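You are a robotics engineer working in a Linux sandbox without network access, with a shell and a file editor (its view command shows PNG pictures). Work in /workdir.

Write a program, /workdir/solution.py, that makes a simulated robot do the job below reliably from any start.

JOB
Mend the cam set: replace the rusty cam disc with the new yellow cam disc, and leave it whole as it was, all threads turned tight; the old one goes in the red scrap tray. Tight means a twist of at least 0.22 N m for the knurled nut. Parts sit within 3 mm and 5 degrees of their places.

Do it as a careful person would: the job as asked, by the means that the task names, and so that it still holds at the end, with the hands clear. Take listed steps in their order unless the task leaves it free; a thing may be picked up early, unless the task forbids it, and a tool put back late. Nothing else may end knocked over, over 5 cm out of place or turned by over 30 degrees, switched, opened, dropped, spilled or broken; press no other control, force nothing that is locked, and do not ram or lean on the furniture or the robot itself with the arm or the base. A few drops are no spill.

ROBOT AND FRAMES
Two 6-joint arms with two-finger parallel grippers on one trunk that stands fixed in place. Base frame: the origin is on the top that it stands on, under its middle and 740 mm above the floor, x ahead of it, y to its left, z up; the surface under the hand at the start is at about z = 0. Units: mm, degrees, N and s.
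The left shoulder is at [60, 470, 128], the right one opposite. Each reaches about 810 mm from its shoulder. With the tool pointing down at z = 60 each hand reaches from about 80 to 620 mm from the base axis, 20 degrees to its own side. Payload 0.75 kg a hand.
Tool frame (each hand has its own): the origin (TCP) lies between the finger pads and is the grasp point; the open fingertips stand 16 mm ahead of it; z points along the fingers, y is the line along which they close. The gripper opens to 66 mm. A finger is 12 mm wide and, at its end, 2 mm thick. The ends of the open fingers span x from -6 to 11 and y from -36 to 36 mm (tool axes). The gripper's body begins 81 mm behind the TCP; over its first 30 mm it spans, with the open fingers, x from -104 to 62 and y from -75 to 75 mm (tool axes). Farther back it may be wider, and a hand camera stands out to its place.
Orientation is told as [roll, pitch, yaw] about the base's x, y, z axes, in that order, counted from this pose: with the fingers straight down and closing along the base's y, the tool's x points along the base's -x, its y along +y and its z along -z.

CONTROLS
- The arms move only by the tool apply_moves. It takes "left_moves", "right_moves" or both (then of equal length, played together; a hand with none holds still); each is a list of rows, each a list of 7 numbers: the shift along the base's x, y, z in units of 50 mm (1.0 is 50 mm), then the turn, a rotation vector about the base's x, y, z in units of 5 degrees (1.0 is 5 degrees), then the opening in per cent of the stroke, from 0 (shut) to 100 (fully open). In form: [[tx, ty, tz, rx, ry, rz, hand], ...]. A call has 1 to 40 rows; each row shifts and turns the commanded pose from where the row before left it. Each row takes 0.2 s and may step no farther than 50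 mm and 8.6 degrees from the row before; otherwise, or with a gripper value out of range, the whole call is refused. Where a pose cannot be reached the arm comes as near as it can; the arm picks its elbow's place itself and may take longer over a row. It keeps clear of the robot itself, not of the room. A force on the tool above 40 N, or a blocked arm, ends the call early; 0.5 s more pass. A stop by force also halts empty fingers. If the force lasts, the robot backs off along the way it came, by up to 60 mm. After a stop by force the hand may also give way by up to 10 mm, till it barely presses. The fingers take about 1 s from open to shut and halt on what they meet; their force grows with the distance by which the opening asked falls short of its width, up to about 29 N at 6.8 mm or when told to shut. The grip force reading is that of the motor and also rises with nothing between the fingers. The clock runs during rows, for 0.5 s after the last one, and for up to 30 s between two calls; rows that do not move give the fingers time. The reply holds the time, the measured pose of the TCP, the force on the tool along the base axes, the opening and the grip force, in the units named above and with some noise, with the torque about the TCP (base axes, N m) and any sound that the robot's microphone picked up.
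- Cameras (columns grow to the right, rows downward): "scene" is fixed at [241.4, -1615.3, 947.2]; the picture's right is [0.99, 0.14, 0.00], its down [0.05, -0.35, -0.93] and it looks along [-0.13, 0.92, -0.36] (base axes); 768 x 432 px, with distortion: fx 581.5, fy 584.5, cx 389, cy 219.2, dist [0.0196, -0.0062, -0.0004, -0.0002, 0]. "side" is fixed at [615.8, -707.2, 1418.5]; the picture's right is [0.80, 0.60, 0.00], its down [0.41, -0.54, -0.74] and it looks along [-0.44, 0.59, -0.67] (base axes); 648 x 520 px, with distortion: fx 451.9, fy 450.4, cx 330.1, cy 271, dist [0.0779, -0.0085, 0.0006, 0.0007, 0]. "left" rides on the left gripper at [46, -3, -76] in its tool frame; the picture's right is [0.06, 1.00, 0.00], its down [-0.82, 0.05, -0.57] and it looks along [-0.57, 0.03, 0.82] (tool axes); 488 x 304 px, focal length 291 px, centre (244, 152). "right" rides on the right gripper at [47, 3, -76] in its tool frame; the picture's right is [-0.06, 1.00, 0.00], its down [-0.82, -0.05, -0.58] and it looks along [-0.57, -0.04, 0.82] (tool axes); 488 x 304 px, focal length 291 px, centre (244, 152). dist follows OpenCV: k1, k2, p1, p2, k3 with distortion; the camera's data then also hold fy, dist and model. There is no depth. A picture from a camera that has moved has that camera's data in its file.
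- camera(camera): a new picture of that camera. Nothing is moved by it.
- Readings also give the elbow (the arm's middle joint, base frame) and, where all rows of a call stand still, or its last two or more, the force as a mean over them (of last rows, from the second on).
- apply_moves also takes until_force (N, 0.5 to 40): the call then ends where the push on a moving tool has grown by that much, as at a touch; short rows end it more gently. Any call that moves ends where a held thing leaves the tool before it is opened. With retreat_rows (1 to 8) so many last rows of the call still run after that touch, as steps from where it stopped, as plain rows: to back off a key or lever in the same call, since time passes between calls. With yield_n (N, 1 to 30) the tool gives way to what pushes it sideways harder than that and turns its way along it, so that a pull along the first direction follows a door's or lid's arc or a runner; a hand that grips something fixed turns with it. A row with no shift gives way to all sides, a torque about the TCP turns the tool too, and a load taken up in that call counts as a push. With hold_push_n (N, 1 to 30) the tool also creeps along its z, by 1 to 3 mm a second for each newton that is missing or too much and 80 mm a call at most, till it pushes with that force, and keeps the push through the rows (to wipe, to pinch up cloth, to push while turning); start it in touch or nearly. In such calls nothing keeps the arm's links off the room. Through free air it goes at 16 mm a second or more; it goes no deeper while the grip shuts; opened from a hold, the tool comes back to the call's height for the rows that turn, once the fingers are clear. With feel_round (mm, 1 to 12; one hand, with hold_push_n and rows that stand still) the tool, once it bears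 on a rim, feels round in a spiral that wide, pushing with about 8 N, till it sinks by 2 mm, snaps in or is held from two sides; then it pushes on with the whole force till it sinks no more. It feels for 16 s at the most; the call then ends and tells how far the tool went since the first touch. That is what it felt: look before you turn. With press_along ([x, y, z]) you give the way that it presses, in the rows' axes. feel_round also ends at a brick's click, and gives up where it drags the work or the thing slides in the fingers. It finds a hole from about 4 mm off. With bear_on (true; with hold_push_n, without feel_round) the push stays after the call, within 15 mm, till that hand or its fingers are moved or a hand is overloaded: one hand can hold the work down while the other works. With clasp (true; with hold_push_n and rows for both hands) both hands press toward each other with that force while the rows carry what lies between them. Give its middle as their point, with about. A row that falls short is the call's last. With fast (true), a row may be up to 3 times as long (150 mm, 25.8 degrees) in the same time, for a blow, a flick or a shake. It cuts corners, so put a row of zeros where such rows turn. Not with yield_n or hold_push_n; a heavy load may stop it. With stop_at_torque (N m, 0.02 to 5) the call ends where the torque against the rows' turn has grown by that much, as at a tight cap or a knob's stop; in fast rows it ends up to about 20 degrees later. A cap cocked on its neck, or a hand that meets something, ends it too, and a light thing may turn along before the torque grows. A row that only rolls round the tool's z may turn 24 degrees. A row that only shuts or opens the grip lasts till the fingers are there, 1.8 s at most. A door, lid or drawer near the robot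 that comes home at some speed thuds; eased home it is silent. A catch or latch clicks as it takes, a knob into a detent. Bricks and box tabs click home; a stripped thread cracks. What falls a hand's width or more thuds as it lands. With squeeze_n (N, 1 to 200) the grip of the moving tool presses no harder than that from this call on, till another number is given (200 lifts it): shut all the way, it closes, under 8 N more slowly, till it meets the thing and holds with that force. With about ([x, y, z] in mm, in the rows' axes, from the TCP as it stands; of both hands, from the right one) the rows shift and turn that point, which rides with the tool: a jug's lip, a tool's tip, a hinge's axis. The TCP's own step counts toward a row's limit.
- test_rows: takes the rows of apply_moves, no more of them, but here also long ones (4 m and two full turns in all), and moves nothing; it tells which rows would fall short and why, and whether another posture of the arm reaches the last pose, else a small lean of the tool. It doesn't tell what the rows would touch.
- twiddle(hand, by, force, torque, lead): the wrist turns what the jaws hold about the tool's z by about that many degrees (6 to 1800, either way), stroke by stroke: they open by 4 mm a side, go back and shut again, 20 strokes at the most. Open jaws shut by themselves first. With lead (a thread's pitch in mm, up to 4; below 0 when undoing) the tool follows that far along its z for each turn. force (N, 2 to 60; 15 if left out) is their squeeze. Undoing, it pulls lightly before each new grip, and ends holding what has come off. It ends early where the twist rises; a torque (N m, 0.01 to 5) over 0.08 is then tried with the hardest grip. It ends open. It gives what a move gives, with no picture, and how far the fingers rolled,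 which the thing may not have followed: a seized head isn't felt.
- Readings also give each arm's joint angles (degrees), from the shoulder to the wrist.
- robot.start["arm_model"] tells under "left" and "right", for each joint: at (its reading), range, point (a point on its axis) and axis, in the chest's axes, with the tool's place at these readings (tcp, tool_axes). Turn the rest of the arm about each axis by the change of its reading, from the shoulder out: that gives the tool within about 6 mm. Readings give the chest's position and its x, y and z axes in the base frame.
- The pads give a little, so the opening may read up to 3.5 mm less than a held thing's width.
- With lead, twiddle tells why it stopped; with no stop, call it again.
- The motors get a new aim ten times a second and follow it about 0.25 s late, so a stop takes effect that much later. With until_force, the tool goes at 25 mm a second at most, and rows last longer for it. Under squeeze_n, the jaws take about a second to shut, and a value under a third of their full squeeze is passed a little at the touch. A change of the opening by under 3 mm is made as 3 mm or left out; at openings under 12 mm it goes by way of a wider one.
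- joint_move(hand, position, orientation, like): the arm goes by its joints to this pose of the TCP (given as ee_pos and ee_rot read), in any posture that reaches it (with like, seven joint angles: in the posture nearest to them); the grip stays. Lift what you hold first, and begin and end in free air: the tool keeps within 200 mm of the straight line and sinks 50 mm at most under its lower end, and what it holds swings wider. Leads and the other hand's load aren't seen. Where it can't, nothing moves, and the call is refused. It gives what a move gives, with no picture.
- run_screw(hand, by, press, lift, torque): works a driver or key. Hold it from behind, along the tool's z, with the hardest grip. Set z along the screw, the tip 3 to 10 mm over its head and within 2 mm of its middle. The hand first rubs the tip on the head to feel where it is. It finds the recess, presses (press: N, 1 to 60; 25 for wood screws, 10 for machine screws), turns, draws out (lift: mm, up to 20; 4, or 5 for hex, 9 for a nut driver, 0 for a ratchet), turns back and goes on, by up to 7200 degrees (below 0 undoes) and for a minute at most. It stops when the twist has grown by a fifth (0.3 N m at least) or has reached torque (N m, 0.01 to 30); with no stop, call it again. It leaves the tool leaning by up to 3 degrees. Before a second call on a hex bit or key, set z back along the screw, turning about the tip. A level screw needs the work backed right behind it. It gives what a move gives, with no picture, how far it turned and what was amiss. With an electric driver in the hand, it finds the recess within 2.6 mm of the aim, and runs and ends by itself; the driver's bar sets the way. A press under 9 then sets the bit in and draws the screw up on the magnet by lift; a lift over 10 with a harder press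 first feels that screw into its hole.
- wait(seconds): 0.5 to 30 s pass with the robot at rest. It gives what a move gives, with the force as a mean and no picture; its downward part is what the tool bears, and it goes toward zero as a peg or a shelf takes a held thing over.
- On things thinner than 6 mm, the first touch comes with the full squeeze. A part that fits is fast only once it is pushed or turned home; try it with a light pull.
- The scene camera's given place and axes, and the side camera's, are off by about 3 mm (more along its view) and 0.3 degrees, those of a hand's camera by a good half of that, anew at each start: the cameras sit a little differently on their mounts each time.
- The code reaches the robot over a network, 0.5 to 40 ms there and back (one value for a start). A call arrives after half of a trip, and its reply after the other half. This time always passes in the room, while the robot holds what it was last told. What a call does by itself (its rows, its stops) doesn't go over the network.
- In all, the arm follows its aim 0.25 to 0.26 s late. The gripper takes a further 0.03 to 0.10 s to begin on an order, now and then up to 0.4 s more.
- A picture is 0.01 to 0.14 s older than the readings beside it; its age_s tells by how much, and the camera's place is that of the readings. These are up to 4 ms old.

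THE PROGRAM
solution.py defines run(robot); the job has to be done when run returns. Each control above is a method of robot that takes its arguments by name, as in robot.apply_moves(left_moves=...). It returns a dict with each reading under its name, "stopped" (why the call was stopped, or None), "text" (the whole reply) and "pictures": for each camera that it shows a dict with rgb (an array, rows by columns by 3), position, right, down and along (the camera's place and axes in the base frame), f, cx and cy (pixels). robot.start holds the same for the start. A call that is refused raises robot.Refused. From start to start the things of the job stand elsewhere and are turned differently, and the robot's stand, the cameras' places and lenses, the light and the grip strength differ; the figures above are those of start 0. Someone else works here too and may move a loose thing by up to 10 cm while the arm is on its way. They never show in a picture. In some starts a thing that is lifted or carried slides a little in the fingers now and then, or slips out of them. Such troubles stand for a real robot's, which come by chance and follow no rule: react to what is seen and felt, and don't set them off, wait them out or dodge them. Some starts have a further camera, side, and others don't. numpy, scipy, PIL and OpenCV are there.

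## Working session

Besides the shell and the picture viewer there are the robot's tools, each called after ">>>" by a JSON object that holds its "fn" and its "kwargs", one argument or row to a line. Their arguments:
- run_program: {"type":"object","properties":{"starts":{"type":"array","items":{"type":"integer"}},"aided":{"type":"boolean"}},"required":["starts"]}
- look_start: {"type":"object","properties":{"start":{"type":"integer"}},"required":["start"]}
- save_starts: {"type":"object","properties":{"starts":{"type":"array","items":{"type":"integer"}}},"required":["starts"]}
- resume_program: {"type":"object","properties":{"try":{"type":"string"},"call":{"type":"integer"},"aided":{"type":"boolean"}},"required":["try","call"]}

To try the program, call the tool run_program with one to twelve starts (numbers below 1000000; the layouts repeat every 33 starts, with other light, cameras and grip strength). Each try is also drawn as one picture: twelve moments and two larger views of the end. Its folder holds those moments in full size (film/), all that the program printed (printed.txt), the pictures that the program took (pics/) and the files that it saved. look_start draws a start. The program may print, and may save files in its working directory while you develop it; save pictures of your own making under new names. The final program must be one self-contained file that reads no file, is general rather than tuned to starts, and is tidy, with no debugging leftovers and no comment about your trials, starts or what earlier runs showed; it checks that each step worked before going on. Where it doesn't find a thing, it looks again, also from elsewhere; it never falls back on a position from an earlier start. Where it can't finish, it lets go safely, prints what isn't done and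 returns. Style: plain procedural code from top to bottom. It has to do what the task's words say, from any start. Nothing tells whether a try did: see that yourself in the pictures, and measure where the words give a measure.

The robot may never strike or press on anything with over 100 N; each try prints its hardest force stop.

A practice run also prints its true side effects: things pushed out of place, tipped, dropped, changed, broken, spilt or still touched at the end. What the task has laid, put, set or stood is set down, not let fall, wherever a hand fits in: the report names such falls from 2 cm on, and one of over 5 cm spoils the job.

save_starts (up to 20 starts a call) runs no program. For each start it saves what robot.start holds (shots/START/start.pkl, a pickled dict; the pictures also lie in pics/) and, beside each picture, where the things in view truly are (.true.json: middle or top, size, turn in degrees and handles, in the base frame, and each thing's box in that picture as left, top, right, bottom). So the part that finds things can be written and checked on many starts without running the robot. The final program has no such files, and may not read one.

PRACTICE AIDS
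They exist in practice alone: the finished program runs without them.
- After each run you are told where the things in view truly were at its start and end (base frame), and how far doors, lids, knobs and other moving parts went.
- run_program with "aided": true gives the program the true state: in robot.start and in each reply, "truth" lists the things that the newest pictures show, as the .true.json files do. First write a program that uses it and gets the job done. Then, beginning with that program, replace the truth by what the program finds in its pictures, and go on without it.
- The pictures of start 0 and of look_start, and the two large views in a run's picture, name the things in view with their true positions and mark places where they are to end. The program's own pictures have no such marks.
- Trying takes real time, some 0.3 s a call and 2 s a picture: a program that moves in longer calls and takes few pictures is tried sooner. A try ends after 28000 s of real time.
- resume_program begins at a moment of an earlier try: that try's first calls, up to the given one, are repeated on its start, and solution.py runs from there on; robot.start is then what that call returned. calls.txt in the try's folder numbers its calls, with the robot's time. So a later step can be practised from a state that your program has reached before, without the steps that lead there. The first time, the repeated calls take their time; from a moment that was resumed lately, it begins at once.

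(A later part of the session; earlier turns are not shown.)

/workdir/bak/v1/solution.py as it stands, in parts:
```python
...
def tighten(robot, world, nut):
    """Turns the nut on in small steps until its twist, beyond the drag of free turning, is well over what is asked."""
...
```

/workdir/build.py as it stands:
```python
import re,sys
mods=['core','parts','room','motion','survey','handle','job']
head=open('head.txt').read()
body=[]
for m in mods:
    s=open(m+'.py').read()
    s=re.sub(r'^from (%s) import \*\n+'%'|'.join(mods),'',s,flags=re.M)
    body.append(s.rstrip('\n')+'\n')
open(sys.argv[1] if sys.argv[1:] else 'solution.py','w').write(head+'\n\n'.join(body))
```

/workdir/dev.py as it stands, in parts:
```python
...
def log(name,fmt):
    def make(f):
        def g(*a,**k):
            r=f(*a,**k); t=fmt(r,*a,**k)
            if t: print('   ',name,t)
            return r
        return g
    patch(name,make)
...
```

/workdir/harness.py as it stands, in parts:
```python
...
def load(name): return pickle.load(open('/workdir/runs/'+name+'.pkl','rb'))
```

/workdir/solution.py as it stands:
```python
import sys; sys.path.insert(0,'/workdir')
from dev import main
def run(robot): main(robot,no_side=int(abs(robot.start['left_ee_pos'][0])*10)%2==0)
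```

```bash
cd /workdir && python - <<'E'
import glob,re,sys; sys.path.insert(0,'/workdir')
from harness import *
for f in sorted(glob.glob('runs/03[356]_start*/log.txt')):
    t=open(f).read(); m=re.search(r'== 17 tighten.*?== 18',t,re.S)
    if not m: continue
    w=load(f.split('/')[1]+'/end')[0]; tw=[float(x) for x in re.findall(r'twist=([-\d.]+)',m[0])]
    print(f.split('/')[1][9:],'max %.2f net %.2f n%d'%(max(tw),max(tw)-w['drag'],len(tw)),'gap',re.findall(r'nut_gap #\d+ ([-\d.]+)',t)[-1],set(re.findall(r"heard: ([^']*)",t)) or '',end=' | ')
E
python build.py && wc -l solution.py && python - <<'E'
import ast,re
s=open('/workdir/solution.py').read(); t=ast.parse(s); names=[]
for n in t.body:
    if isinstance(n,ast.FunctionDef): names.append(n.name)
    elif isinstance(n,ast.Assign): names+=[x.id for tg in n.targets for x in ast.walk(tg) if isinstance(x,ast.Name)]
print([n for n in names if len(re.findall(r'\b'+n+r'\b',s))<2],[(i+1,len(l)) for i,l in enumerate(s.splitlines()) if len(l)>150],re.findall(r'open\(|pickle|imwrite|workdir',s))
E
cp solution.py bak/v4/
```

```text
168 max 0.44 net 0.38 n5 gap 0.23  | 173 max 0.46 net 0.38 n5 gap -0.30  | 179 max 0.49 net 0.39 n6 gap -0.34  | 181 max 0.50 net 0.41 n9 gap -0.57  | 186 max 0.47 net 0.38 n3 gap 0.29  | 190 max 0.47 net 0.37 n5 gap -0.06  | 191 max 0.48 net 0.36 n5 gap 0.47 {'thud'} | 193 max 0.45 net 0.35 n6 gap 0.48  | 197 max 0.45 net 0.39 n1 gap 0.23  | 199 max 0.48 net 0.39 n7 gap 0.03  | 200 max 0.49 net 0.36 n5 gap -0.18  | 202 max 0.49 net 0.39 n7 gap 0.17  | 203 max 0.48 net 0.39 n1 gap 1.09  | 205 max 0.47 net 0.36 n10 gap 0.94  | 207 max 0.50 net 0.41 n8 gap 0.01  | 208 max 0.53 net 0.42 n1 gap 0.12  | 210 max 0.49 net 0.36 n4 gap -0.16  | 211 max 0.46 net 0.35 n5 gap -0.37  | 225 max 0.49 net 0.38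 n4 gap 0.39  | 237 max 0.53 net 0.40 n8 gap 0.74  | 242 max 0.46 net 0.37 n5 gap 0.88  | 246 max 0.48 net 0.40 n7 gap 0.28  | 248 max 0.51 net 0.40 n6 gap -0.77  | 249 max 0.46 net 0.36 n6 gap 0.09  | 250 max 0.51 net 0.41 n4 gap 0.43  | 251 max 0.46 net 0.38 n5 gap 0.72  | 254 max 0.46 net 0.39 n2 gap -0.01 {'thud'} | 257 max 0.48 net 0.36 n6 gap 0.14  | 261 max 0.48 net 0.38 n6 gap 0.38  | 1602 solution.py
['run'] [] []
```

>>> {"fn": "run_program", "kwargs": {
  "starts": [264,271,278,285,292,299,306,313,320,327,355,357]
}}

```text
start 264: the program ran to its end; ended at 617 s after 452 calls; force stops 0; side effects: none; picture: runs/037_start264/film.png
truly, at the start (base frame, mm): blue cam disc middle [89.0, -119.0, 34.0], turned 85.0 degrees; yellow cam disc middle [171.0, -232.0, 4.0], turned -44.0 degrees; green cam disc middle [95.0, -114.0, 70.0], turned 85.0 degrees; red cam disc middle [99.0, -112.0, 88.0], turned 85.0 degrees; thrust collar middle [95.0, -114.0, 96.0], turned 85.0 degrees; knurled nut middle [95.0, -114.0, 107.0], turned 85.0 degrees; rusty cam disc middle [95.0, -108.0, 52.0], turned 85.0 degrees; scrap top [110.0, 155.0, 4.0], turned 85.0 degrees
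truly, at the end (base frame, mm): blue cam disc middle [89.0, -119.0, 34.0], turned 85.0 degrees; yellow cam disc middle [95.0, -108.0, 52.0], turned 85.0 degrees; green cam disc middle [95.0, -115.0, 70.0], turned 84.0 degrees; red cam disc middle [99.0, -112.0, 88.0], turned 85.0 degrees; thrust collar middle [95.0, -115.0, 96.0], turned 84.0 degrees; knurled nut middle [95.0, -114.0, 107.0], turned -81.0 degrees; rusty cam disc middle [103.0, 150.0, 8.0], turned 173.0 degrees; scrap top [110.0, 153.0, 4.0], turned 85.0 degrees
yellow cam disc: it sits badly in the hand
The cam set is mended and the rusty disc is in the tray.

start 271: the program ran to its end; ended at 612 s after 454 calls; force stops 0; side effects: none; picture: runs/037_start271/film.png
truly, at the start (base frame, mm): blue cam disc middle [91.0, -113.0, 34.0], turned 86.0 degrees; yellow cam disc middle [9.0, -267.0, 4.0], turned 123.0 degrees; green cam disc middle [97.0, -108.0, 70.0], turned 86.0 degrees; red cam disc middle [101.0, -106.0, 88.0], turned 86.0 degrees; thrust collar middle [97.0, -108.0, 96.0], turned 86.0 degrees; knurled nut middle [97.0, -108.0, 107.0], turned 86.0 degrees; rusty cam disc middle [98.0, -102.0, 52.0], turned 86.0 degrees; scrap top [105.0, 162.0, 4.0], turned 86.0 degrees
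truly, at the end (base frame, mm): blue cam disc middle [91.0, -113.0, 34.0], turned 86.0 degrees; yellow cam disc middle [98.0, -102.0, 52.0], turned 87.0 degrees; green cam disc middle [97.0, -109.0, 70.0], turned 87.0 degrees; red cam disc middle [101.0, -106.0, 88.0], turned 87.0 degrees; thrust collar middle [96.0, -108.0, 96.0], turned 86.0 degrees; knurled nut middle [97.0, -108.0, 107.0], turned -113.0 degrees; rusty cam disc middle [97.0, 156.0, 8.0], turned 174.0 degrees; scrap top [105.0, 162.0, 4.0], turned 86.0 degrees
lower spacer: it does not go down to its seat
The cam set is mended and the rusty disc is in the tray.

start 278: the program ran to its end; ended at 674 s after 513 calls; force stops 0; side effects: none; picture: runs/037_start278/film.png
truly, at the start (base frame, mm): blue cam disc middle [103.0, -40.0, 34.0], turned 93.0 degrees; yellow cam disc middle [14.0, -116.0, 4.0], turned -154.0 degrees; green cam disc middle [108.0, -34.0, 70.0], turned 93.0 degrees; red cam disc middle [112.0, -31.0, 88.0], turned 93.0 degrees; thrust collar middle [108.0, -34.0, 96.0], turned 93.0 degrees; knurled nut middle [108.0, -34.0, 107.0], turned 93.0 degrees; rusty cam disc middle [107.0, -28.0, 52.0], turned 93.0 degrees; scrap top [83.0, 235.0, 4.0], turned 93.0 degrees; red scrap tray middle [83.0, 235.0, 15.0], turned 93.0 degrees
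truly, at the end (base frame, mm): blue cam disc middle [102.0, -40.0, 34.0], turned 93.0 degrees; yellow cam disc middle [107.0, -28.0, 52.0], turned 94.0 degrees; green cam disc middle [108.0, -35.0, 70.0], turned 93.0 degrees; red cam disc middle [112.0, -32.0, 88.0], turned 93.0 degrees; thrust collar middle [107.0, -35.0, 96.0], turned 93.0 degrees; knurled nut middle [108.0, -34.0, 107.0], turned -105.0 degrees; rusty cam disc middle [86.0, 224.0, 8.0], turned -3.0 degrees; scrap top [83.0, 235.0, 4.0], turned 93.0 degrees; red scrap tray middle [83.0, 235.0, 15.0], turned 93.0 degrees
yellow cam disc: it sits badly in the hand
The cam set is mended and the rusty disc is in the tray.

start 285: the program ran to its end; ended at 607 s after 452 calls; force stops 0; side effects: none; picture: runs/037_start285/film.png
truly, at the start (base frame, mm): blue cam disc middle [131.0, -13.0, 34.0], turned 43.0 degrees; yellow cam disc middle [52.0, -100.0, 4.0], turned -110.0 degrees; green cam disc middle [138.0, -13.0, 70.0], turned 43.0 degrees; red cam disc middle [143.0, -14.0, 88.0], turned 43.0 degrees; thrust collar middle [138.0, -13.0, 96.0], turned 43.0 degrees; knurled nut middle [138.0, -13.0, 107.0], turned 43.0 degrees; rusty cam disc middle [143.0, -9.0, 52.0], turned 43.0 degrees; scrap top [328.0, 179.0, 4.0], turned 43.0 degrees; red scrap tray middle [328.0, 179.0, 15.0], turned 43.0 degrees
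truly, at the end (base frame, mm): blue cam disc middle [130.0, -13.0, 34.0], turned 43.0 degrees; yellow cam disc middle [143.0, -9.0, 52.0], turned 43.0 degrees; green cam disc middle [138.0, -13.0, 70.0], turned 41.0 degrees; red cam disc middle [143.0, -14.0, 88.0], turned 42.0 degrees; thrust collar middle [138.0, -13.0, 96.0], turned 41.0 degrees; knurled nut middle [138.0, -13.0, 107.0], turned 166.0 degrees; rusty cam disc middle [331.0, 188.0, 8.0], turned 127.0 degrees; scrap top [328.0, 179.0, 4.0], turned 43.0 degrees; red scrap tray middle [328.0, 179.0, 15.0], turned 43.0 degrees
The cam set is mended and the rusty disc is in the tray.

start 292: the program ran to its end; ended at 624 s after 450 calls; force stops 0; side effects: none; picture: runs/037_start292/film.png
truly, at the start (base frame, mm): blue cam disc middle [336.0, -58.0, 34.0], turned 136.0 degrees; yellow cam disc middle [397.0, -146.0, 4.0], turned 28.0 degrees; green cam disc middle [336.0, -50.0, 70.0], turned 136.0 degrees; red cam disc middle [336.0, -45.0, 88.0], turned 136.0 degrees; thrust collar middle [336.0, -50.0, 96.0], turned 136.0 degrees; knurled nut middle [336.0, -50.0, 107.0], turned 136.0 degrees; rusty cam disc middle [331.0, -45.0, 52.0], turned 136.0 degrees; scrap top [133.0, 129.0, 4.0], turned 136.0 degrees; leaflet middle [245.0, -337.0, 133.0], turned 151.0 degrees; red scrap tray middle [133.0, 129.0, 15.0], turned 136.0 degrees
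truly, at the end (base frame, mm): blue cam disc middle [336.0, -58.0, 34.0], turned 136.0 degrees; yellow cam disc middle [331.0, -45.0, 52.0], turned 137.0 degrees; green cam disc middle [336.0, -50.0, 70.0], turned 136.0 degrees; red cam disc middle [336.0, -45.0, 88.0], turned 136.0 degrees; thrust collar middle [335.0, -50.0, 96.0], turned 137.0 degrees; knurled nut middle [336.0, -50.0, 107.0], turned 20.0 degrees; rusty cam disc middle [136.0, 116.0, 8.0], turned -123.0 degrees; scrap top [133.0, 129.0, 4.0], turned 136.0 degrees; leaflet middle [245.0, -337.0, 133.0], turned 151.0 degrees
The cam set is mended and the rusty disc is in the tray.

start 299: the program ran to its end; ended at 576 s after 408 calls; force stops 0; side effects: none; picture: runs/037_start299/film.png
truly, at the start (base frame, mm): blue cam disc middle [112.0, -72.0, 34.0], turned 97.0 degrees; cam spacer middle [117.0, -66.0, 43.0], turned 97.0 degrees; yellow cam disc middle [31.0, -139.0, 4.0], turned 73.0 degrees; cam spacer middle [117.0, -66.0, 61.0], turned 97.0 degrees; green cam disc middle [117.0, -66.0, 70.0], turned 97.0 degrees; cam spacer middle [117.0, -66.0, 79.0], turned 97.0 degrees; red cam disc middle [120.0, -63.0, 88.0], turned 97.0 degrees; thrust collar middle [117.0, -66.0, 96.0], turned 97.0 degrees; knurled nut middle [117.0, -66.0, 107.0], turned 97.0 degrees; rusty cam disc middle [116.0, -59.0, 52.0], turned 97.0 degrees; scrap top [75.0, 201.0, 4.0], turned 97.0 degrees
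truly, at the end (base frame, mm): blue cam disc middle [112.0, -72.0, 34.0], turned 97.0 degrees; cam spacer middle [117.0, -66.0, 43.0], turned 97.0 degrees; yellow cam disc middle [116.0, -60.0, 52.0], turned 97.0 degrees; cam spacer middle [117.0, -66.0, 61.0], turned 96.0 degrees; green cam disc middle [117.0, -66.0, 70.0], turned 98.0 degrees; cam spacer middle [117.0, -66.0, 79.0], turned 95.0 degrees; red cam disc middle [120.0, -63.0, 88.0], turned 97.0 degrees; thrust collar middle [116.0, -66.0, 96.0], turned 95.0 degrees; knurled nut middle [117.0, -66.0, 107.0], turned 47.0 degrees; rusty cam disc middle [68.0, 197.0, 8.0], turned -173.0 degrees; scrap top [75.0, 201.0, 4.0], turned 97.0 degrees
The cam set is mended and the rusty disc is in the tray.

start 306: the program ran to its end; ended at 625 s after 475 calls; force stops 0; side effects: none; picture: runs/037_start306/film.png
truly, at the start (base frame, mm): blue cam disc middle [61.0, -117.0, 34.0], turned 86.0 degrees; yellow cam disc middle [2.0, -267.0, 4.0], turned 169.0 degrees; green cam disc middle [67.0, -112.0, 70.0], turned 86.0 degrees; red cam disc middle [71.0, -109.0, 88.0], turned 86.0 degrees; thrust collar middle [67.0, -112.0, 96.0], turned 86.0 degrees; knurled nut middle [67.0, -112.0, 107.0], turned 86.0 degrees; rusty cam disc middle [68.0, -105.0, 52.0], turned 86.0 degrees; scrap top [75.0, 158.0, 4.0], turned 86.0 degrees
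truly, at the end (base frame, mm): blue cam disc middle [61.0, -117.0, 34.0], turned 86.0 degrees; yellow cam disc middle [68.0, -105.0, 52.0], turned 86.0 degrees; green cam disc middle [67.0, -112.0, 70.0], turned 85.0 degrees; red cam disc middle [71.0, -110.0, 88.0], turned 86.0 degrees; thrust collar middle [67.0, -112.0, 96.0], turned 86.0 degrees; knurled nut middle [67.0, -112.0, 107.0], turned -123.0 degrees; rusty cam disc middle [65.0, 147.0, 8.0], turned 174.0 degrees; scrap top [75.0, 158.0, 4.0], turned 86.0 degrees
The cam set is mended and the rusty disc is in the tray.

start 313: the program ran to its end; ended at 611 s after 470 calls; force stops 0; side effects: none; picture: runs/037_start313/film.png
truly, at the start (base frame, mm): blue cam disc middle [84.0, -76.0, 34.0], turned 85.0 degrees; yellow cam disc middle [166.0, -253.0, 4.0], turned -1.0 degrees; green cam disc middle [90.0, -71.0, 70.0], turned 85.0 degrees; red cam disc middle [94.0, -68.0, 88.0], turned 85.0 degrees; thrust collar middle [90.0, -71.0, 96.0], turned 85.0 degrees; knurled nut middle [90.0, -71.0, 107.0], turned 85.0 degrees; rusty cam disc middle [91.0, -64.0, 52.0], turned 85.0 degrees; scrap top [103.0, 199.0, 4.0], turned 85.0 degrees; red scrap tray middle [103.0, 199.0, 15.0], turned 85.0 degrees
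truly, at the end (base frame, mm): blue cam disc middle [84.0, -76.0, 34.0], turned 85.0 degrees; yellow cam disc middle [90.0, -65.0, 52.0], turned 86.0 degrees; green cam disc middle [90.0, -71.0, 70.0], turned 85.0 degrees; red cam disc middle [94.0, -69.0, 88.0], turned 85.0 degrees; thrust collar middle [90.0, -71.0, 96.0], turned 85.0 degrees; knurled nut middle [90.0, -71.0, 107.0], turned -105.0 degrees; rusty cam disc middle [97.0, 188.0, 8.0], turned 175.0 degrees; scrap top [103.0, 199.0, 4.0], turned 85.0 degrees
The cam set is mended and the rusty disc is in the tray.

start 320: the program ran to its end; ended at 513 s after 371 calls; force stops 0; side effects: none; picture: runs/037_start320/film.png
truly, at the start (base frame, mm): blue cam disc middle [189.0, -153.0, 34.0], turned -49.0 degrees; yellow cam disc middle [145.0, -53.0, 4.0], turned -118.0 degrees; green cam disc middle [189.0, -161.0, 70.0], turned -49.0 degrees; red cam disc middle [188.0, -166.0, 88.0], turned -49.0 degrees; thrust collar middle [189.0, -161.0, 96.0], turned -49.0 degrees; knurled nut middle [189.0, -161.0, 107.0], turned -49.0 degrees; rusty cam disc middle [193.0, -166.0, 52.0], turned -49.0 degrees; scrap top [373.0, -359.0, 4.0], turned -49.0 degrees; red scrap tray middle [373.0, -359.0, 15.0], turned -49.0 degrees; leaflet middle [407.0, -56.0, 133.0], turned -42.0 degrees
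truly, at the end (base frame, mm): blue cam disc middle [189.0, -153.0, 34.0], turned -49.0 degrees; yellow cam disc middle [193.0, -166.0, 52.0], turned -49.0 degrees; green cam disc middle [189.0, -161.0, 70.0], turned -49.0 degrees; red cam disc middle [187.0, -166.0, 88.0], turned -50.0 degrees; thrust collar middle [189.0, -161.0, 96.0], turned -48.0 degrees; knurled nut middle [189.0, -161.0, 107.0], turned 172.0 degrees; rusty cam disc middle [361.0, -359.0, 8.0], turned -136.0 degrees; scrap top [373.0, -359.0, 4.0], turned -49.0 degrees; red scrap tray middle [373.0, -359.0, 15.0], turned -49.0 degrees
The cam set is mended and the rusty disc is in the tray.

start 327: the program ran to its end; ended at 647 s after 474 calls; force stops 0; side effects: none; picture: runs/037_start327/film.png
truly, at the start (base frame, mm): blue cam disc middle [316.0, -63.0, 34.0], turned 136.0 degrees; yellow cam disc middle [432.0, -87.0, 4.0], turned -53.0 degrees; green cam disc middle [316.0, -55.0, 70.0], turned 136.0 degrees; red cam disc middle [317.0, -50.0, 88.0], turned 136.0 degrees; thrust collar middle [316.0, -55.0, 96.0], turned 136.0 degrees; knurled nut middle [316.0, -55.0, 107.0], turned 136.0 degrees; rusty cam disc middle [311.0, -51.0, 52.0], turned 136.0 degrees; scrap top [116.0, 126.0, 4.0], turned 136.0 degrees; leaflet middle [163.0, -237.0, 133.0], turned 137.0 degrees; red scrap tray middle [116.0, 126.0, 15.0], turned 136.0 degrees
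truly, at the end (base frame, mm): blue cam disc middle [316.0, -63.0, 34.0], turned 136.0 degrees; yellow cam disc middle [311.0, -51.0, 52.0], turned 137.0 degrees; green cam disc middle [316.0, -55.0, 70.0], turned 136.0 degrees; red cam disc middle [317.0, -50.0, 88.0], turned 136.0 degrees; thrust collar middle [316.0, -55.0, 96.0], turned 134.0 degrees; knurled nut middle [316.0, -55.0, 107.0], turned -176.0 degrees; rusty cam disc middle [116.0, 120.0, 8.0], turned -123.0 degrees; scrap top [107.0, 136.0, 4.0], turned 135.0 degrees; leaflet middle [163.0, -237.0, 133.0], turned 137.0 degrees
rusty cam disc: stopped in row 6 (left hand): the held thing left the tool; the commanded pose is now the measured one
The cam set is mended and the rusty disc is in the tray.

start 355: the program ran to its end; ended at 681 s after 502 calls; force stops 0; side effects: none; picture: runs/037_start355/film.png
truly, at the start (base frame, mm): blue cam disc middle [338.0, 84.0, 34.0], turned 46.0 degrees; cam spacer middle [346.0, 84.0, 43.0], turned 46.0 degrees; yellow cam disc middle [322.0, -38.0, 4.0], turned -76.0 degrees; cam spacer middle [346.0, 84.0, 61.0], turned 46.0 degrees; green cam disc middle [346.0, 84.0, 70.0], turned 46.0 degrees; red cam disc middle [351.0, 83.0, 88.0], turned 46.0 degrees; thrust collar middle [346.0, 84.0, 96.0], turned 46.0 degrees; knurled nut middle [346.0, 84.0, 107.0], turned 46.0 degrees; rusty cam disc middle [350.0, 88.0, 52.0], turned 46.0 degrees; scrap top [528.0, 283.0, 4.0], turned 46.0 degrees; leaflet middle [179.0, 228.0, 133.0], turned 40.0 degrees; red scrap tray middle [528.0, 283.0, 15.0], turned 46.0 degrees
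truly, at the end (base frame, mm): blue cam disc middle [338.0, 84.0, 34.0], turned 45.0 degrees; cam spacer middle [346.0, 84.0, 43.0], turned 45.0 degrees; yellow cam disc middle [350.0, 88.0, 52.0], turned 46.0 degrees; cam spacer middle [346.0, 84.0, 61.0], turned 48.0 degrees; green cam disc middle [346.0, 84.0, 70.0], turned 46.0 degrees; red cam disc middle [351.0, 83.0, 88.0], turned 45.0 degrees; thrust collar middle [345.0, 84.0, 96.0], turned 47.0 degrees; knurled nut middle [346.0, 84.0, 107.0], turned -93.0 degrees; rusty cam disc middle [529.0, 289.0, 8.0], turned 137.0 degrees; scrap top [528.0, 283.0, 4.0], turned 46.0 degrees; leaflet middle [179.0, 228.0, 133.0], turned 40.0 degrees; red scrap tray middle [528.0, 283.0, 15.0], turned 46.0 degrees
lower spacer: it does not go down to its seat
The cam set is mended and the rusty disc is in the tray.

start 357: the program ran to its end; ended at 604 s after 444 calls; force stops 0; side effects: none; picture: runs/037_start357/film.png
truly, at the start (base frame, mm): blue cam disc middle [326.0, 78.0, 34.0], turned -94.0 degrees; cam spacer middle [320.0, 73.0, 43.0], turned -94.0 degrees; yellow cam disc middle [470.0, 64.0, 4.0], turned 108.0 degrees; cam spacer middle [320.0, 73.0, 61.0], turned -94.0 degrees; green cam disc middle [320.0, 73.0, 70.0], turned -94.0 degrees; cam spacer middle [320.0, 73.0, 79.0], turned -94.0 degrees; red cam disc middle [316.0, 70.0, 88.0], turned -94.0 degrees; thrust collar middle [320.0, 73.0, 96.0], turned -94.0 degrees; knurled nut middle [320.0, 73.0, 107.0], turned -94.0 degrees; rusty cam disc middle [319.0, 66.0, 52.0], turned -94.0 degrees; scrap top [310.0, -197.0, 4.0], turned -94.0 degrees; red scrap tray middle [310.0, -197.0, 15.0], turned -94.0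 degrees; leaflet middle [684.0, 49.0, 133.0], turned -94.0 degrees
truly, at the end (base frame, mm): blue cam disc middle [326.0, 78.0, 34.0], turned -94.0 degrees; cam spacer middle [320.0, 73.0, 43.0], turned -94.0 degrees; yellow cam disc middle [319.0, 67.0, 52.0], turned -94.0 degrees; cam spacer middle [320.0, 73.0, 61.0], turned -93.0 degrees; green cam disc middle [320.0, 73.0, 70.0], turned -94.0 degrees; cam spacer middle [320.0, 73.0, 79.0], turned -95.0 degrees; red cam disc middle [315.0, 71.0, 88.0], turned -94.0 degrees; thrust collar middle [320.0, 73.0, 96.0], turned -94.0 degrees; knurled nut middle [320.0, 73.0, 107.0], turned 70.0 degrees; rusty cam disc middle [321.0, -194.0, 8.0], turned -8.0 degrees; scrap top [310.0, -197.0, 4.0], turned -94.0 degrees; red scrap tray middle [310.0, -197.0, 15.0], turned -94.0 degrees
The cam set is mended and the rusty disc is in the tray.
```

```bash
cd /workdir && cmp solution.py bak/v4/solution.py && echo same && wc -l solution.py && python -c "import ast;ast.parse(open('solution.py').read());print('parses')" && grep -nE "open\(|np\.load|imread|pickle|truth|imwrite|\.save\(" solution.py; ls; ls -d */ | head -50
```

```text
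same
1602 solution.py
parses
__pycache__
bak
build.py
core.py
dev.py
handle.py
harness.py
head.txt
job.py
motion.py
old
parts.py
pics
room.py
runs
shots
solution.py
spk.py
start0
survey.py
sv.py
tmp
xp.py
__pycache__/
bak/
old/
pics/
runs/
shots/
start0/
tmp/
```

```bash
cd /workdir && sed -n 1,420p solution.py
```

```text
"""Replaces the rusty disc of the cam set with the yellow one and puts the old disc in the scrap tray."""
import itertools

import cv2
import numpy as np
from scipy.optimize import least_squares, minimize
from scipy.sparse.csgraph import dijkstra
from scipy.spatial import cKDTree
from scipy.spatial.transform import Rotation

# ---------------------------------------------------------------- arm geometry
UPPER_ARM, ELBOW_BEND, FOREARM, HAND = 305.94, 11.31, 300.0, 199.7
TOOL_DOWN = np.diag([-1.0, 1.0, -1.0])
LINK_TO_TOOL = np.array([[0.0, 0.0, 1.0], [0.0, 1.0, 0.0], [-1.0, 0.0, 0.0]])
UP = np.array([0.0, 0.0, 1.0])
STROKE, FINGERTIP, TIP_GAP = 66.0, 16.0, 65.6
# Spread of the unknown errors: joint zeros, sag, camera shift and turn, base tilt and height, link lengths.
ERROR_SPREAD = np.array([0.5, 1, 1, 3, 3, 3] + [0.3, 0.3, 0.5, 0.5] + [2, 2, 2, 0.25, 0.25, 0.25] + [0.4, 0.4, 1.0] + [0.6, 0.6])


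def turn(axis, degrees):
    """Rotation matrices about one axis, for one angle or an array of them."""
    c, s = np.cos(np.radians(degrees)), np.sin(np.radians(degrees))
    i, j = (axis + 1) % 3, (axis + 2) % 3
    m = np.zeros(np.shape(degrees) + (3, 3))
    m[..., axis, axis] = 1
    m[..., i, i] = m[..., j, j] = c
    m[..., j, i], m[..., i, j] = s, -s
    return m


def from_rotvec(degrees):
    return Rotation.from_rotvec(degrees, degrees=True).as_matrix()


def to_rotvec(matrix):
    return Rotation.from_matrix(matrix).as_rotvec(degrees=True)


def wrap(degrees):
    return (degrees + 180.0) % 360.0 - 180.0


def tool_axes(yaw, lean=0.0):
    """Fingers down and closing level; a positive lean turns the hand's camera toward the vertical."""
    return turn(2, yaw) @ turn(1, lean) @ TOOL_DOWN


def chain(shoulder, q, stretch=(0.0, 0.0)):
    """Elbow, wrist, tool point and tool axes at the joint angles q (last index: the six joints)."""
    q = np.asarray(q, float)
    swing = turn(2, q[..., 0])
    elbow = shoulder + (swing @ turn(1, q[..., 1] + ELBOW_BEND))[..., 2] * (UPPER_ARM + stretch[0])
    fore = swing @ turn(1, q[..., 1] + q[..., 2] - 90)
    wrist = elbow + fore[..., 0] * (FOREARM + stretch[1])
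    axes = fore @ turn(0, q[..., 3]) @ turn(1, q[..., 4]) @ turn(0, q[..., 5]) @ LINK_TO_TOOL
    return elbow, wrist, wrist + axes[..., 2] * HAND, axes


def joints(shoulder, point, axes):
    """Joint angles with the elbow up. A pose out of reach gives an arm that points at it, still a little bent."""
    w = point - axes[..., 2] * HAND - shoulder
    d = np.minimum(np.linalg.norm(w, axis=-1), UPPER_ARM + FOREARM - 8)
    swing = np.degrees(np.arctan2(w[..., 1], w[..., 0]))
    inner = np.arccos(np.clip((UPPER_ARM ** 2 + d ** 2 - FOREARM ** 2) / (2 * UPPER_ARM * d), -1, 1))
    lift = np.degrees(np.arctan2(np.hypot(w[..., 0], w[..., 1]), w[..., 2]) - inner) - ELBOW_BEND
    fold = np.arccos(np.clip((UPPER_ARM ** 2 + FOREARM ** 2 - d ** 2) / (2 * UPPER_ARM * FOREARM), -1, 1))
    bend = 180 - np.degrees(fold) + ELBOW_BEND
    m = np.swapaxes(turn(2, swing) @ turn(1, lift + bend - 90), -1, -2) @ axes @ LINK_TO_TOOL.T
    wrist = [np.arctan2(m[..., 1, 0], -m[..., 2, 0]), np.arccos(np.clip(m[..., 0, 0], -1, 1)), np.arctan2(m[..., 0, 1], m[..., 0, 2])]
    return np.stack([swing, lift, bend, *np.degrees(wrist)], axis=-1)


def true_tool(arm, q, errors=None):
    """Where the tool really is when the motors read q."""
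    e = arm["errors"] if errors is None else errors
    q = np.asarray(q, float)
    elbow, wrist, point, axes = chain(arm["shoulder"], q)
    swing = turn(2, q[..., 0])
    fore = swing @ turn(1, q[..., 1] + q[..., 2] - 90)
    load = wrist + 80 * axes[..., 2]
    pivots = [(arm["shoulder"], swing[..., 1], 300), (elbow, swing[..., 1], 300), (wrist, fore[..., 0], 80),
              (wrist, (fore @ turn(0, q[..., 3]))[..., 1], 80)]
    real = q + e[:6]
    for k, (pivot, axis, lever) in enumerate(pivots):
        real[..., k + 1] += e[6 + k] * np.sum(np.cross(UP, load - pivot) * axis, axis=-1) / lever
    _, _, point, axes = chain(np.zeros(3), real, e[19:21])
    tilt = turn(0, e[16]) @ turn(1, e[17])
    return arm["shoulder"] + e[18] * UP + point @ tilt.T, tilt @ axes


def true_camera(arm, q, errors=None):
    e = arm["errors"] if errors is None else errors
    point, axes = true_tool(arm, q, e)
    return point + axes @ (arm["mount"][0] + e[10:13]), axes @ from_rotvec(e[13:16]) @ arm["mount"][1]


def motor_pose(arm, point, axes):
    """The pose that the motors have to read for the tool to be truly at the given one."""
    p, r = np.array(point, float), np.array(axes, float)
    for _ in range(4):
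        tp, tr = true_tool(arm, joints(arm["shoulder"], p, r))
        p, r = p + point - tp, axes @ np.swapaxes(tr, -1, -2) @ r
    return p, r


# ---------------------------------------------------------------- cameras
TABLE_COLOUR = np.array([74.0, 112.0, 115.0])


def make_view(picture):
    u, _, vt = np.linalg.svd(np.array([picture["right"], picture["down"], picture["along"]], float).T)
    return {"rgb": np.asarray(picture["rgb"]), "at": np.array(picture["position"], float), "axes": u @ vt,
            "focal": np.array([picture["f"], picture.get("fy", picture["f"])], float),
            "centre": np.array([picture["cx"], picture["cy"]], float), "dist": picture.get("dist")}


def project(view, points):
    """Pixels of points in the base frame; points behind the camera land far outside the picture."""
    c = (np.asarray(points, float) - view["at"]) @ view["axes"]
    xy = np.where(c[..., 2:] > 5, c[..., :2] / np.maximum(c[..., 2:], 5), 50.0)
    if view["dist"] is not None:
        k1, k2, p1, p2, k3 = view["dist"]
        x, y = xy[..., 0], xy[..., 1]
        r2 = np.minimum(x * x + y * y, 2.0)
        gain = 1 + r2 * (k1 + r2 * (k2 + r2 * k3))
        xy = np.stack([x * gain + 2 * p1 * x * y + p2 * (r2 + 2 * x * x), y * gain + p1 * (r2 + 2 * y * y) + 2 * p2 * x * y], axis=-1)
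    return xy * view["focal"] + view["centre"]


def on_plane(view, pixels, z=0.0):
    """Where the rays through pixels of a hand's camera meet the plane at z."""
    xy = (np.asarray(pixels, float) - view["centre"]) / view["focal"]
    rays = np.concatenate([xy, np.ones(xy.shape[:-1] + (1,))], axis=-1) @ view["axes"].T
    rise = z - view["at"][2]
    return view["at"] + rays * abs(rise) / np.maximum(np.sign(rise) * rays[..., 2:], 0.02)


def table_mask(rgb, darkest=45):
    r, g, b = cv2.split(cv2.GaussianBlur(rgb.astype(np.float32), (0, 0), 1.2) + 2)
    return (g + b > 2.36 * r) & (np.abs(np.log(b / g)) < 0.22) & (g > darkest)


def even_out(rgb):
    """Sets a picture's brightness and colour cast by those of the table in it."""
    table = table_mask(rgb, 28)
    gain = TABLE_COLOUR / np.median(rgb[table], axis=0) if table.mean() > 0.05 else 1.0
    return np.clip(np.round(rgb * gain), 0, 255).astype(np.uint8)


# ---------------------------------------------------------------- calibration from the specks on the table and the fingertips
def find_specks(rgb):
    table = cv2.morphologyEx(table_mask(rgb).astype(np.uint8), cv2.MORPH_OPEN, np.ones((5, 5), np.uint8))
    _, labels, stats, _ = cv2.connectedComponentsWithStats(1 - table)
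    table[stats[labels, cv2.CC_STAT_AREA] < 150] = 1
    inside = cv2.erode(table, np.ones((13, 13), np.uint8), borderValue=0) > 0
    if not inside.any():
        return np.zeros((0, 2))
    light = np.log(rgb[..., 1].astype(np.float32) + rgb[..., 2] + 10)
    dark = cv2.GaussianBlur(light, (0, 0), 4.0) - cv2.GaussianBlur(light, (0, 0), 1.4)
    peaks = inside & (dark == cv2.dilate(dark, np.ones((9, 9), np.uint8))) & (dark > 6.5 * np.median(np.abs(dark[inside])))
    dv, du = np.mgrid[-5:6, -5:6]
    specks = []
    for v, u in zip(*np.nonzero(peaks)):
        d = dark[v - 5:v + 6, u - 5:u + 6]
        uu, vv = d[5, 7] + d[5, 3] - 2 * d[5, 5], d[7, 5] + d[3, 5] - 2 * d[5, 5]
        uv = (d[7, 7] + d[3, 3] - d[7, 3] - d[3, 7]) / 4
        if uu * vv - uv * uv > 0.17 * (uu + vv) ** 2:
            w = np.maximum(d - 0.35 * d[5, 5], 0)
            specks.append((u + np.sum(w * du) / w.sum(), v + np.sum(w * dv) / w.sum()))
    return np.array(specks).reshape(-1, 2)


def match_specks(view, specks, marks):
    """The number of the known mark behind each speck (-1: none), allowing for an error in the view's pose."""
    best = np.full(len(specks), -1)
    ground = on_plane(view, specks)
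    pairs = np.array([(i, j) for i, near in enumerate(cKDTree(marks).query_ball_point(ground, 50)) for j in near])
    if len(pairs) < 6:
        return best
    shifts = marks[pairs[:, 1]] - ground[pairs[:, 0]]
    gaps = np.linalg.norm(shifts[:, None] - shifts[None], axis=-1)

    def seen(x, points):
        return project(dict(view, at=view["at"] + x[:3], axes=from_rotvec(x[3:]) @ view["axes"]), points)

    for k in np.argsort(-np.exp(-gaps ** 2 / 18).sum(axis=1))[:12]:
        (i, j), x = pairs[gaps[k] < 4].T, np.zeros(6)
        for gate in (6, 4, 2.5, 1.5):
            if len(i) >= 3:
                x = least_squares(lambda x: np.r_[(seen(x, marks[j]) - specks[i]).ravel() / 0.7, x / [5, 5, 5, 2, 2, 2]],
                                  x, loss="soft_l1", max_nfev=8).x
                gap, j = cKDTree(seen(x, marks)).query(specks)
                i, j = np.nonzero(gap < gate)[0], j[gap < gate]
        if len(i) > np.sum(best >= 0):
            best[:] = -1
            best[i] = j
        if len(i) > max(10, 0.4 * len(specks)):
            break
    return best


def speck_misfit(arm, errors):
    """The marks that all sightings give under these errors, and each sighting's miss in pixels."""
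    shot, mark, xy = arm["sight_shot"], arm["sight_mark"], arm["sight_ray"]
    at, axes = true_camera(arm, np.array(arm["shots"]), errors)
    at, axes = at[shot], axes[shot]
    rays = axes[:, :, 0] * xy[:, :1] + axes[:, :, 1] * xy[:, 1:] + axes[:, :, 2]
    depth = -at[:, 2] / rays[:, 2]
    ground = at + rays * depth[:, None]
    weight = depth ** -3.0
    marks = np.stack([np.bincount(mark, weight * ground[:, k]) for k in range(3)], axis=1) / np.bincount(mark, weight)[:, None]
    c = np.einsum("ni,nij->nj", marks[mark] - at, axes)
    return marks, (c[:, :2] / c[:, 2:] - xy) * arm["focal"]


def in_tool_frame(arm, view, errors):
    return dict(view, at=arm["mount"][0] + errors[10:13], axes=from_rotvec(errors[13:16]) @ arm["mount"][1])


def find_fingertips(arm, view):
    """Pixels on the inner edges of the open fingertips, from the mean of the arm's pictures."""
    light, tips = cv2.GaussianBlur(np.mean([one["rgb"] for one in arm["views"]], axis=(0, 3)).astype(np.float32), (0, 0), 0.8), []
    for side in (1, -1):
        across = [[(x, side * y, FINGERTIP) for y in np.arange(26, 40, 0.05)] for x in (1.5, 2.75, 4)]
        uv = project(in_tool_frame(arm, view, arm["errors"]), across).astype(np.float32)
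        shade = cv2.remap(light, uv[..., 0], uv[..., 1], cv2.INTER_LINEAR).mean(axis=0)
        k = np.argmax((shade[6:-30] - shade[30:-6]) / (shade[30:-6] + 30))
        tips.append(uv[1, k + 6 + np.argmin(np.abs(shade[k + 6:k + 31] - (shade[k] + shade[k + 36]) / 2))])
    return np.array(tips)


def learn_from(arm, view):
    """Adds a picture's specks to the arm's map of the table and refits the arm's errors. Tells if it knew enough of them."""
    arm["views"].append(view)
    specks = find_specks(view["rgb"])
    specks = specks[np.linalg.norm(on_plane(view, specks) - view["at"], axis=1) < 600]
    if len(specks) < 8:
        return False
    marks = speck_misfit(arm, arm["errors"])[0] if arm["shots"] else np.zeros((0, 3))
    numbers = match_specks(view, specks, marks) if arm["shots"] else np.full(len(specks), -1)
    linked = np.sum(numbers >= 0) >= 8
    new = (numbers < 0) | ~linked
    numbers[new] = len(marks) + np.arange(new.sum())
    arm["sight_shot"] = np.r_[arm["sight_shot"], np.full(len(specks), len(arm["shots"]))]
    arm["sight_mark"] = np.r_[arm["sight_mark"], numbers]
    arm["sight_ray"] = np.vstack([arm["sight_ray"], (specks - view["centre"]) / view["focal"]])
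    arm["shots"].append(view["q"])
    tips = find_fingertips(arm, view)

    def misfit(errors, soft):
        miss = speck_misfit(arm, errors)[1] / 0.3
        miss /= (1 + np.sum(miss ** 2, axis=1, keepdims=True) / soft ** 2) ** 0.25
        gap = np.ptp(on_plane(in_tool_frame(arm, view, errors), tips, FINGERTIP)[:, 1])
        return np.r_[miss.ravel(), np.arcsinh((gap - TIP_GAP) / 0.25), errors / ERROR_SPREAD]

    for soft in (20, 1):
        arm["errors"] = least_squares(misfit, arm["errors"], args=(soft,), x_scale=ERROR_SPREAD, max_nfev=6).x
    for one in arm["views"]:
        place_view(arm, one)
    return bool(linked)


def place_view(arm, view):
    """Gives a picture of the arm's camera its true pose, by what is known of the arm's errors now."""
    view["at"], view["axes"] = true_camera(arm, view["q"])
    view["tool"] = true_tool(arm, view["q"])
    return view


# ---------------------------------------------------------------- the parts
# Edge of each top face as (angle, radius) corners, edge and flat of the bore there, thickness.
LOBE = [(-94, 22.4), (-25, 35.5), (25, 35.5), (94, 22.4)]
SHAPES = {
    "nut": {"outline": [(0, 16.6)], "bore": 6.2, "flat": None, "thick": 14},
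    "collar": {"outline": [(0, 18.9)], "bore": 10.4, "flat": None, "thick": 8},
    "spacer": {"outline": [(0, 15.7)], "bore": 10.4, "flat": None, "thick": 10},
    "red": {"outline": [(-1.5, 20.4), (45, 20.4), (336, 33.4), (344, 33.4)], "bore": 11.4, "flat": 9.05, "thick": 8},
    "green": {"outline": [(a + b, r) for b in (0, 180) for a, r in ((-20, 32.4), (20, 32.4), (68, 21.4), (112, 21.4))],
              "bore": 11.4, "flat": 9.05, "thick": 8},
    "yellow": {"outline": LOBE, "bore": 11.4, "flat": 9.05, "thick": 8},
    "rusty": {"outline": LOBE, "bore": 10.4, "flat": 8.2, "thick": 8},
}
# The pile from the top down, each part with the height of its seat; and the heights of the shaft's shoulder and tip.
PILE = [("knurled nut", "nut", 100), ("thrust collar", "collar", 92), ("red cam disc", "red", 84), ("upper spacer", "spacer", 74),
        ("green cam disc", "green", 66), ("lower spacer", "spacer", 56), ("rusty cam disc", "rusty", 48)]
SHOULDER, THREAD_TOP, PITCH = 98.0, 111.0, 1.5
BLUR = 0.15
MIRROR = np.diag([1.0, -1.0, 1.0])


def radius_of(kind):
    return max(r for _, r in SHAPES[kind]["outline"]) + 0.5


def rims(kind, step=5):
    """The outer and the inner edge of a part's top face, in the part's own axes."""
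    shape, angles = SHAPES[kind], np.arange(0, 360, step)
    rays = turn(2, angles)[..., 0]
    outer = np.interp(angles, *np.transpose(shape["outline"]), period=360)
    inner = np.minimum(shape["bore"], (shape["flat"] or 99) / np.maximum(-rays[:, 1], 0.01))
    return rays * outer[:, None], rays * inner[:, None]


def edge_points(kind):
    """Points along both edges of the top face, and the directions that lead off the face there."""
    points, normals = [], []
    for rim, side in zip(rims(kind, 0.5), (1, -1)):
        along = np.roll(rim, -1, 0) - np.roll(rim, 1, 0)
        lengths = np.linalg.norm(along, axis=1)
        k = np.unique((np.cumsum(lengths) / 3.6).astype(int), return_index=True)[1]
        points.append(rim[k])
        normals.append(side * np.cross(along[k], UP) / lengths[k, None])
    return np.vstack(points), np.vstack(normals)


def colours_at(view, points):
    """The picture's colours at points in the base frame (two leading indices); NaN outside the picture."""
    if "smooth" not in view:
        view["smooth"] = cv2.GaussianBlur(view["rgb"].astype(np.float32), (0, 0), 0.7)
    uv = project(view, points).astype(np.float32)
    return cv2.remap(view["smooth"], uv[..., 0], uv[..., 1], cv2.INTER_LINEAR, borderValue=(np.nan,) * 3)


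def likeness(kind, rgb):
    """From -1 to 1: how well each colour suits a thing of this kind."""
    r, g, b = np.moveaxis(np.log(rgb + 8.0), -1, 0)
    warm, cool, light = r - g, g - b, (r + g + b) / 3
    margins = {
        "yellow": [(cool - 0.3) / 0.2, (0.5 - warm) / 0.15, (warm + 0.1) / 0.1],
        "spacer": [(cool - 0.2) / 0.2, (0.6 - warm) / 0.15, (warm + 0.1) / 0.1],
        "rusty": [(warm - 0.12) / 0.15, (0.85 - warm) / 0.15, (cool - 0.1) / 0.15],
        "red": [(warm - 0.25) / 0.2, (0.25 + 0.1 * warm - cool) / 0.12],
        "green": [(cool - 0.17) / 0.12, (-warm - 0.25) / 0.15],
        "blue": [(-cool - 0.25) / 0.15, (-warm - 0.15) / 0.15],
        "collar": [(warm + 0.22) / 0.12, (0.25 - warm) / 0.1, (0.25 - np.abs(cool)) / 0.1, (4.6 - light) / 0.3],
        "nut": [(warm + 0.22) / 0.12, (0.25 - warm) / 0.1, (0.25 - np.abs(cool)) / 0.1, (light - 4.3) / 0.3],
    }[kind]
    return np.nan_to_num(np.clip(np.min(margins, axis=0), -1, 1))


def match_shape(views, kind, centre, axes, reach, yaws, others=()):
    """The best score, top centre and axes of a part that lies within reach of the centre, in the plane of the axes.
    The places of other parts are left out."""
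    res, size = (0.75 if reach < 30 else 1.5), radius_of(kind) + 4.5
    n, m = int((reach + size) / res), int(size / res)
    grid = np.stack([*np.meshgrid(np.arange(-n, n + 1), np.arange(-n, n + 1)), np.zeros((2 * n + 1,) * 2)], axis=-1) * res
    points = centre + grid @ axes.T
    suits = np.mean([likeness(kind, colours_at(view, points)) for view in views], axis=0).astype(np.float32)
    for other in others:
        suits[np.linalg.norm((points - other)[..., :2], axis=-1) < 17] = -1
    best = (-1.0, centre, axes)
    for yaw in yaws:
        face = np.zeros((2 * m + 1,) * 2, np.uint8)
        cv2.fillPoly(face, [np.round(((rim @ turn(2, yaw).T)[:, :2] / res + m) * 16).astype(np.int32) for rim in rims(kind)], 1, shift=4)
        around = (cv2.distanceTransform(1 - face, cv2.DIST_L2, 3) < 4.5 / res) & (face == 0)
        scores = cv2.matchTemplate(suits, (face / face.sum() - around / around.sum()).astype(np.float32) / 2, cv2.TM_CCORR)
        _, score, _, (u, v) = cv2.minMaxLoc(scores)
        if score > best[0]:
            best = (score, centre + axes @ grid[v + m, u + m], axes @ turn(2, yaw))
    return best


def find_edges(view, kind, centre, axes, span):
    """Model points and normals, the pixels where the face's colour ends near each, and the edge's normal in the picture.
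    Points behind the view's covers (level discs, as centre and radius) are left out."""
    def tones(rgb):
        root = np.sqrt(np.maximum(rgb, 0) + 4)
        return 2.2 * root - 1.2 * root.mean(axis=-1, keepdims=True)

    points, normals = edge_points(kind)
    outer, inner = rims(kind)
    face = colours_at(view, centre + np.array([inner + t * (outer - inner) for t in (0.3, 0.55, 0.8)]) @ axes.T)
    suits = likeness(kind, face)
    face = tones(np.median(np.nan_to_num(face[suits >= min(np.percentile(suits, 85), 0.1)]), axis=0))
    if kind in ("collar", "spacer"):
        # Their sides look like their tops, so the top's edge shows only where no side is in view.
        hidden = np.sum((normals @ axes.T) * (view["at"] - centre - points @ axes.T), axis=1) < 8
        points, normals = points[hidden], normals[hidden]
    for top, radius in view.get("covers", []):
        rays = view["at"] - centre - points @ axes.T
        free = np.linalg.norm(view["at"] - rays * (view["at"][2] - top[2]) / rays[:, 2:] - top, axis=1) > radius + span
        points, normals = points[free], normals[free]
    steps = np.linspace(-span - 0.6, span + 0.6, 41)
    lines = centre + (points[:, None] + steps[:, None] * normals[:, None]) @ axes.T
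    apart = np.linalg.norm(tones(colours_at(view, lines)) - face, axis=-1)
    gain, before = np.nan_to_num(apart[:, 4:] - apart[:, :-4]), np.nan_to_num(apart[:, :-4], nan=99)
    alike = 1.2 + 0.12 * np.linalg.norm(face)
    k, rows = np.argmax(gain / (1 + (before / alike) ** 2), axis=1), np.arange(len(points))
    for _ in range(6):
        k = k + (gain[rows, np.minimum(k + 1, 36)] > gain[rows, k])
    good = (k > 0) & (k < 36) & (gain[rows, k] > 0.14 * span) & (before[rows, np.maximum(k - 6, 0)] < 2.5 * alike)
    pixels = project(view, lines[rows, k + 2])
    along = project(view, lines[rows, k + 2] + np.cross(UP, normals) @ axes.T) - pixels
    across = along[:, ::-1] * [1, -1] / np.maximum(np.linalg.norm(along, axis=1, keepdims=True), 1e-6)
    return points[good], normals[good], pixels[good], across[good], len(points)


def fit_part(views, kind, centre, axes, spread, frame=np.eye(3)):
    """Refines a part's top centre and axes from its edges, which blur may all shift alike. The spread (mm and degrees,
    in the frame's axes) tells how far each may be off. Also gives the share of the edge that lies where the model has it."""
    def pose(x):
        return centre + frame @ x[:3], from_rotvec(frame @ x[3:6]) @ axes

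    def misses(x):
        c, r = pose(x)
        return np.concatenate([np.sum((project(view, c + (points + x[6] * normals) @ r.T) - pixels) * across, axis=1)
                               for view, (points, normals, pixels, across, _) in zip(views, found)])

    x, prior = np.zeros(7), np.r_[spread, BLUR] ** -2.0
    for span, soft in ((2.8, 5.0), (2.2, 2.5), (1.8, 1.2), (1.5, 0.8)):
        found = [find_edges(view, kind, *pose(x), span) for view in views]
        for _ in range(3):
            miss = misses(x)
            slope = np.stack([(misses(x + 0.01 * step) - miss) / 0.01 for step in np.eye(7)], axis=1)
            weight = 1 / (1 + (miss / soft) ** 2)
            x = x - np.linalg.solve(slope.T @ (slope * weight[:, None]) + np.diag(prior), slope.T @ (weight * miss) + prior * x)
    return *pose(x), np.sum(np.abs(misses(x)) < 1.3) / max(sum(edges[4] for edges in found), 1)
```

```bash
cd /workdir && ls runs | tail -15; for d in $(ls -d runs/037* 2>/dev/null); do echo "== $d"; if [ -f $d/printed.txt ]; then cat $d/printed.txt | head -12; else for e in $d/*/; do echo "-- $e"; head -12 $e/printed.txt; done; fi; done
```

```text
036_start254
036_start257
036_start261
037_start264
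037_start271
037_start278
037_start285
037_start292
037_start299
037_start306
037_start313
037_start320
037_start327
037_start355
037_start357
== runs/037_start264
yellow cam disc: it sits badly in the hand
The cam set is mended and the rusty disc is in the tray.
== runs/037_start271
lower spacer: it does not go down to its seat
The cam set is mended and the rusty disc is in the tray.
== runs/037_start278
yellow cam disc: it sits badly in the hand
The cam set is mended and the rusty disc is in the tray.
== runs/037_start285
The cam set is mended and the rusty disc is in the tray.
== runs/037_start292
The cam set is mended and the rusty disc is in the tray.
== runs/037_start299
The cam set is mended and the rusty disc is in the tray.
== runs/037_start306
The cam set is mended and the rusty disc is in the tray.
== runs/037_start313
The cam set is mended and the rusty disc is in the tray.
== runs/037_start320
The cam set is mended and the rusty disc is in the tray.
== runs/037_start327
rusty cam disc: stopped in row 6 (left hand): the held thing left the tool; the commanded pose is now the measured one
The cam set is mended and the rusty disc is in the tray.
== runs/037_start355
lower spacer: it does not go down to its seat
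The cam set is mended and the rusty disc is in the tray.
== runs/037_start357
The cam set is mended and the rusty disc is in the tray.
```

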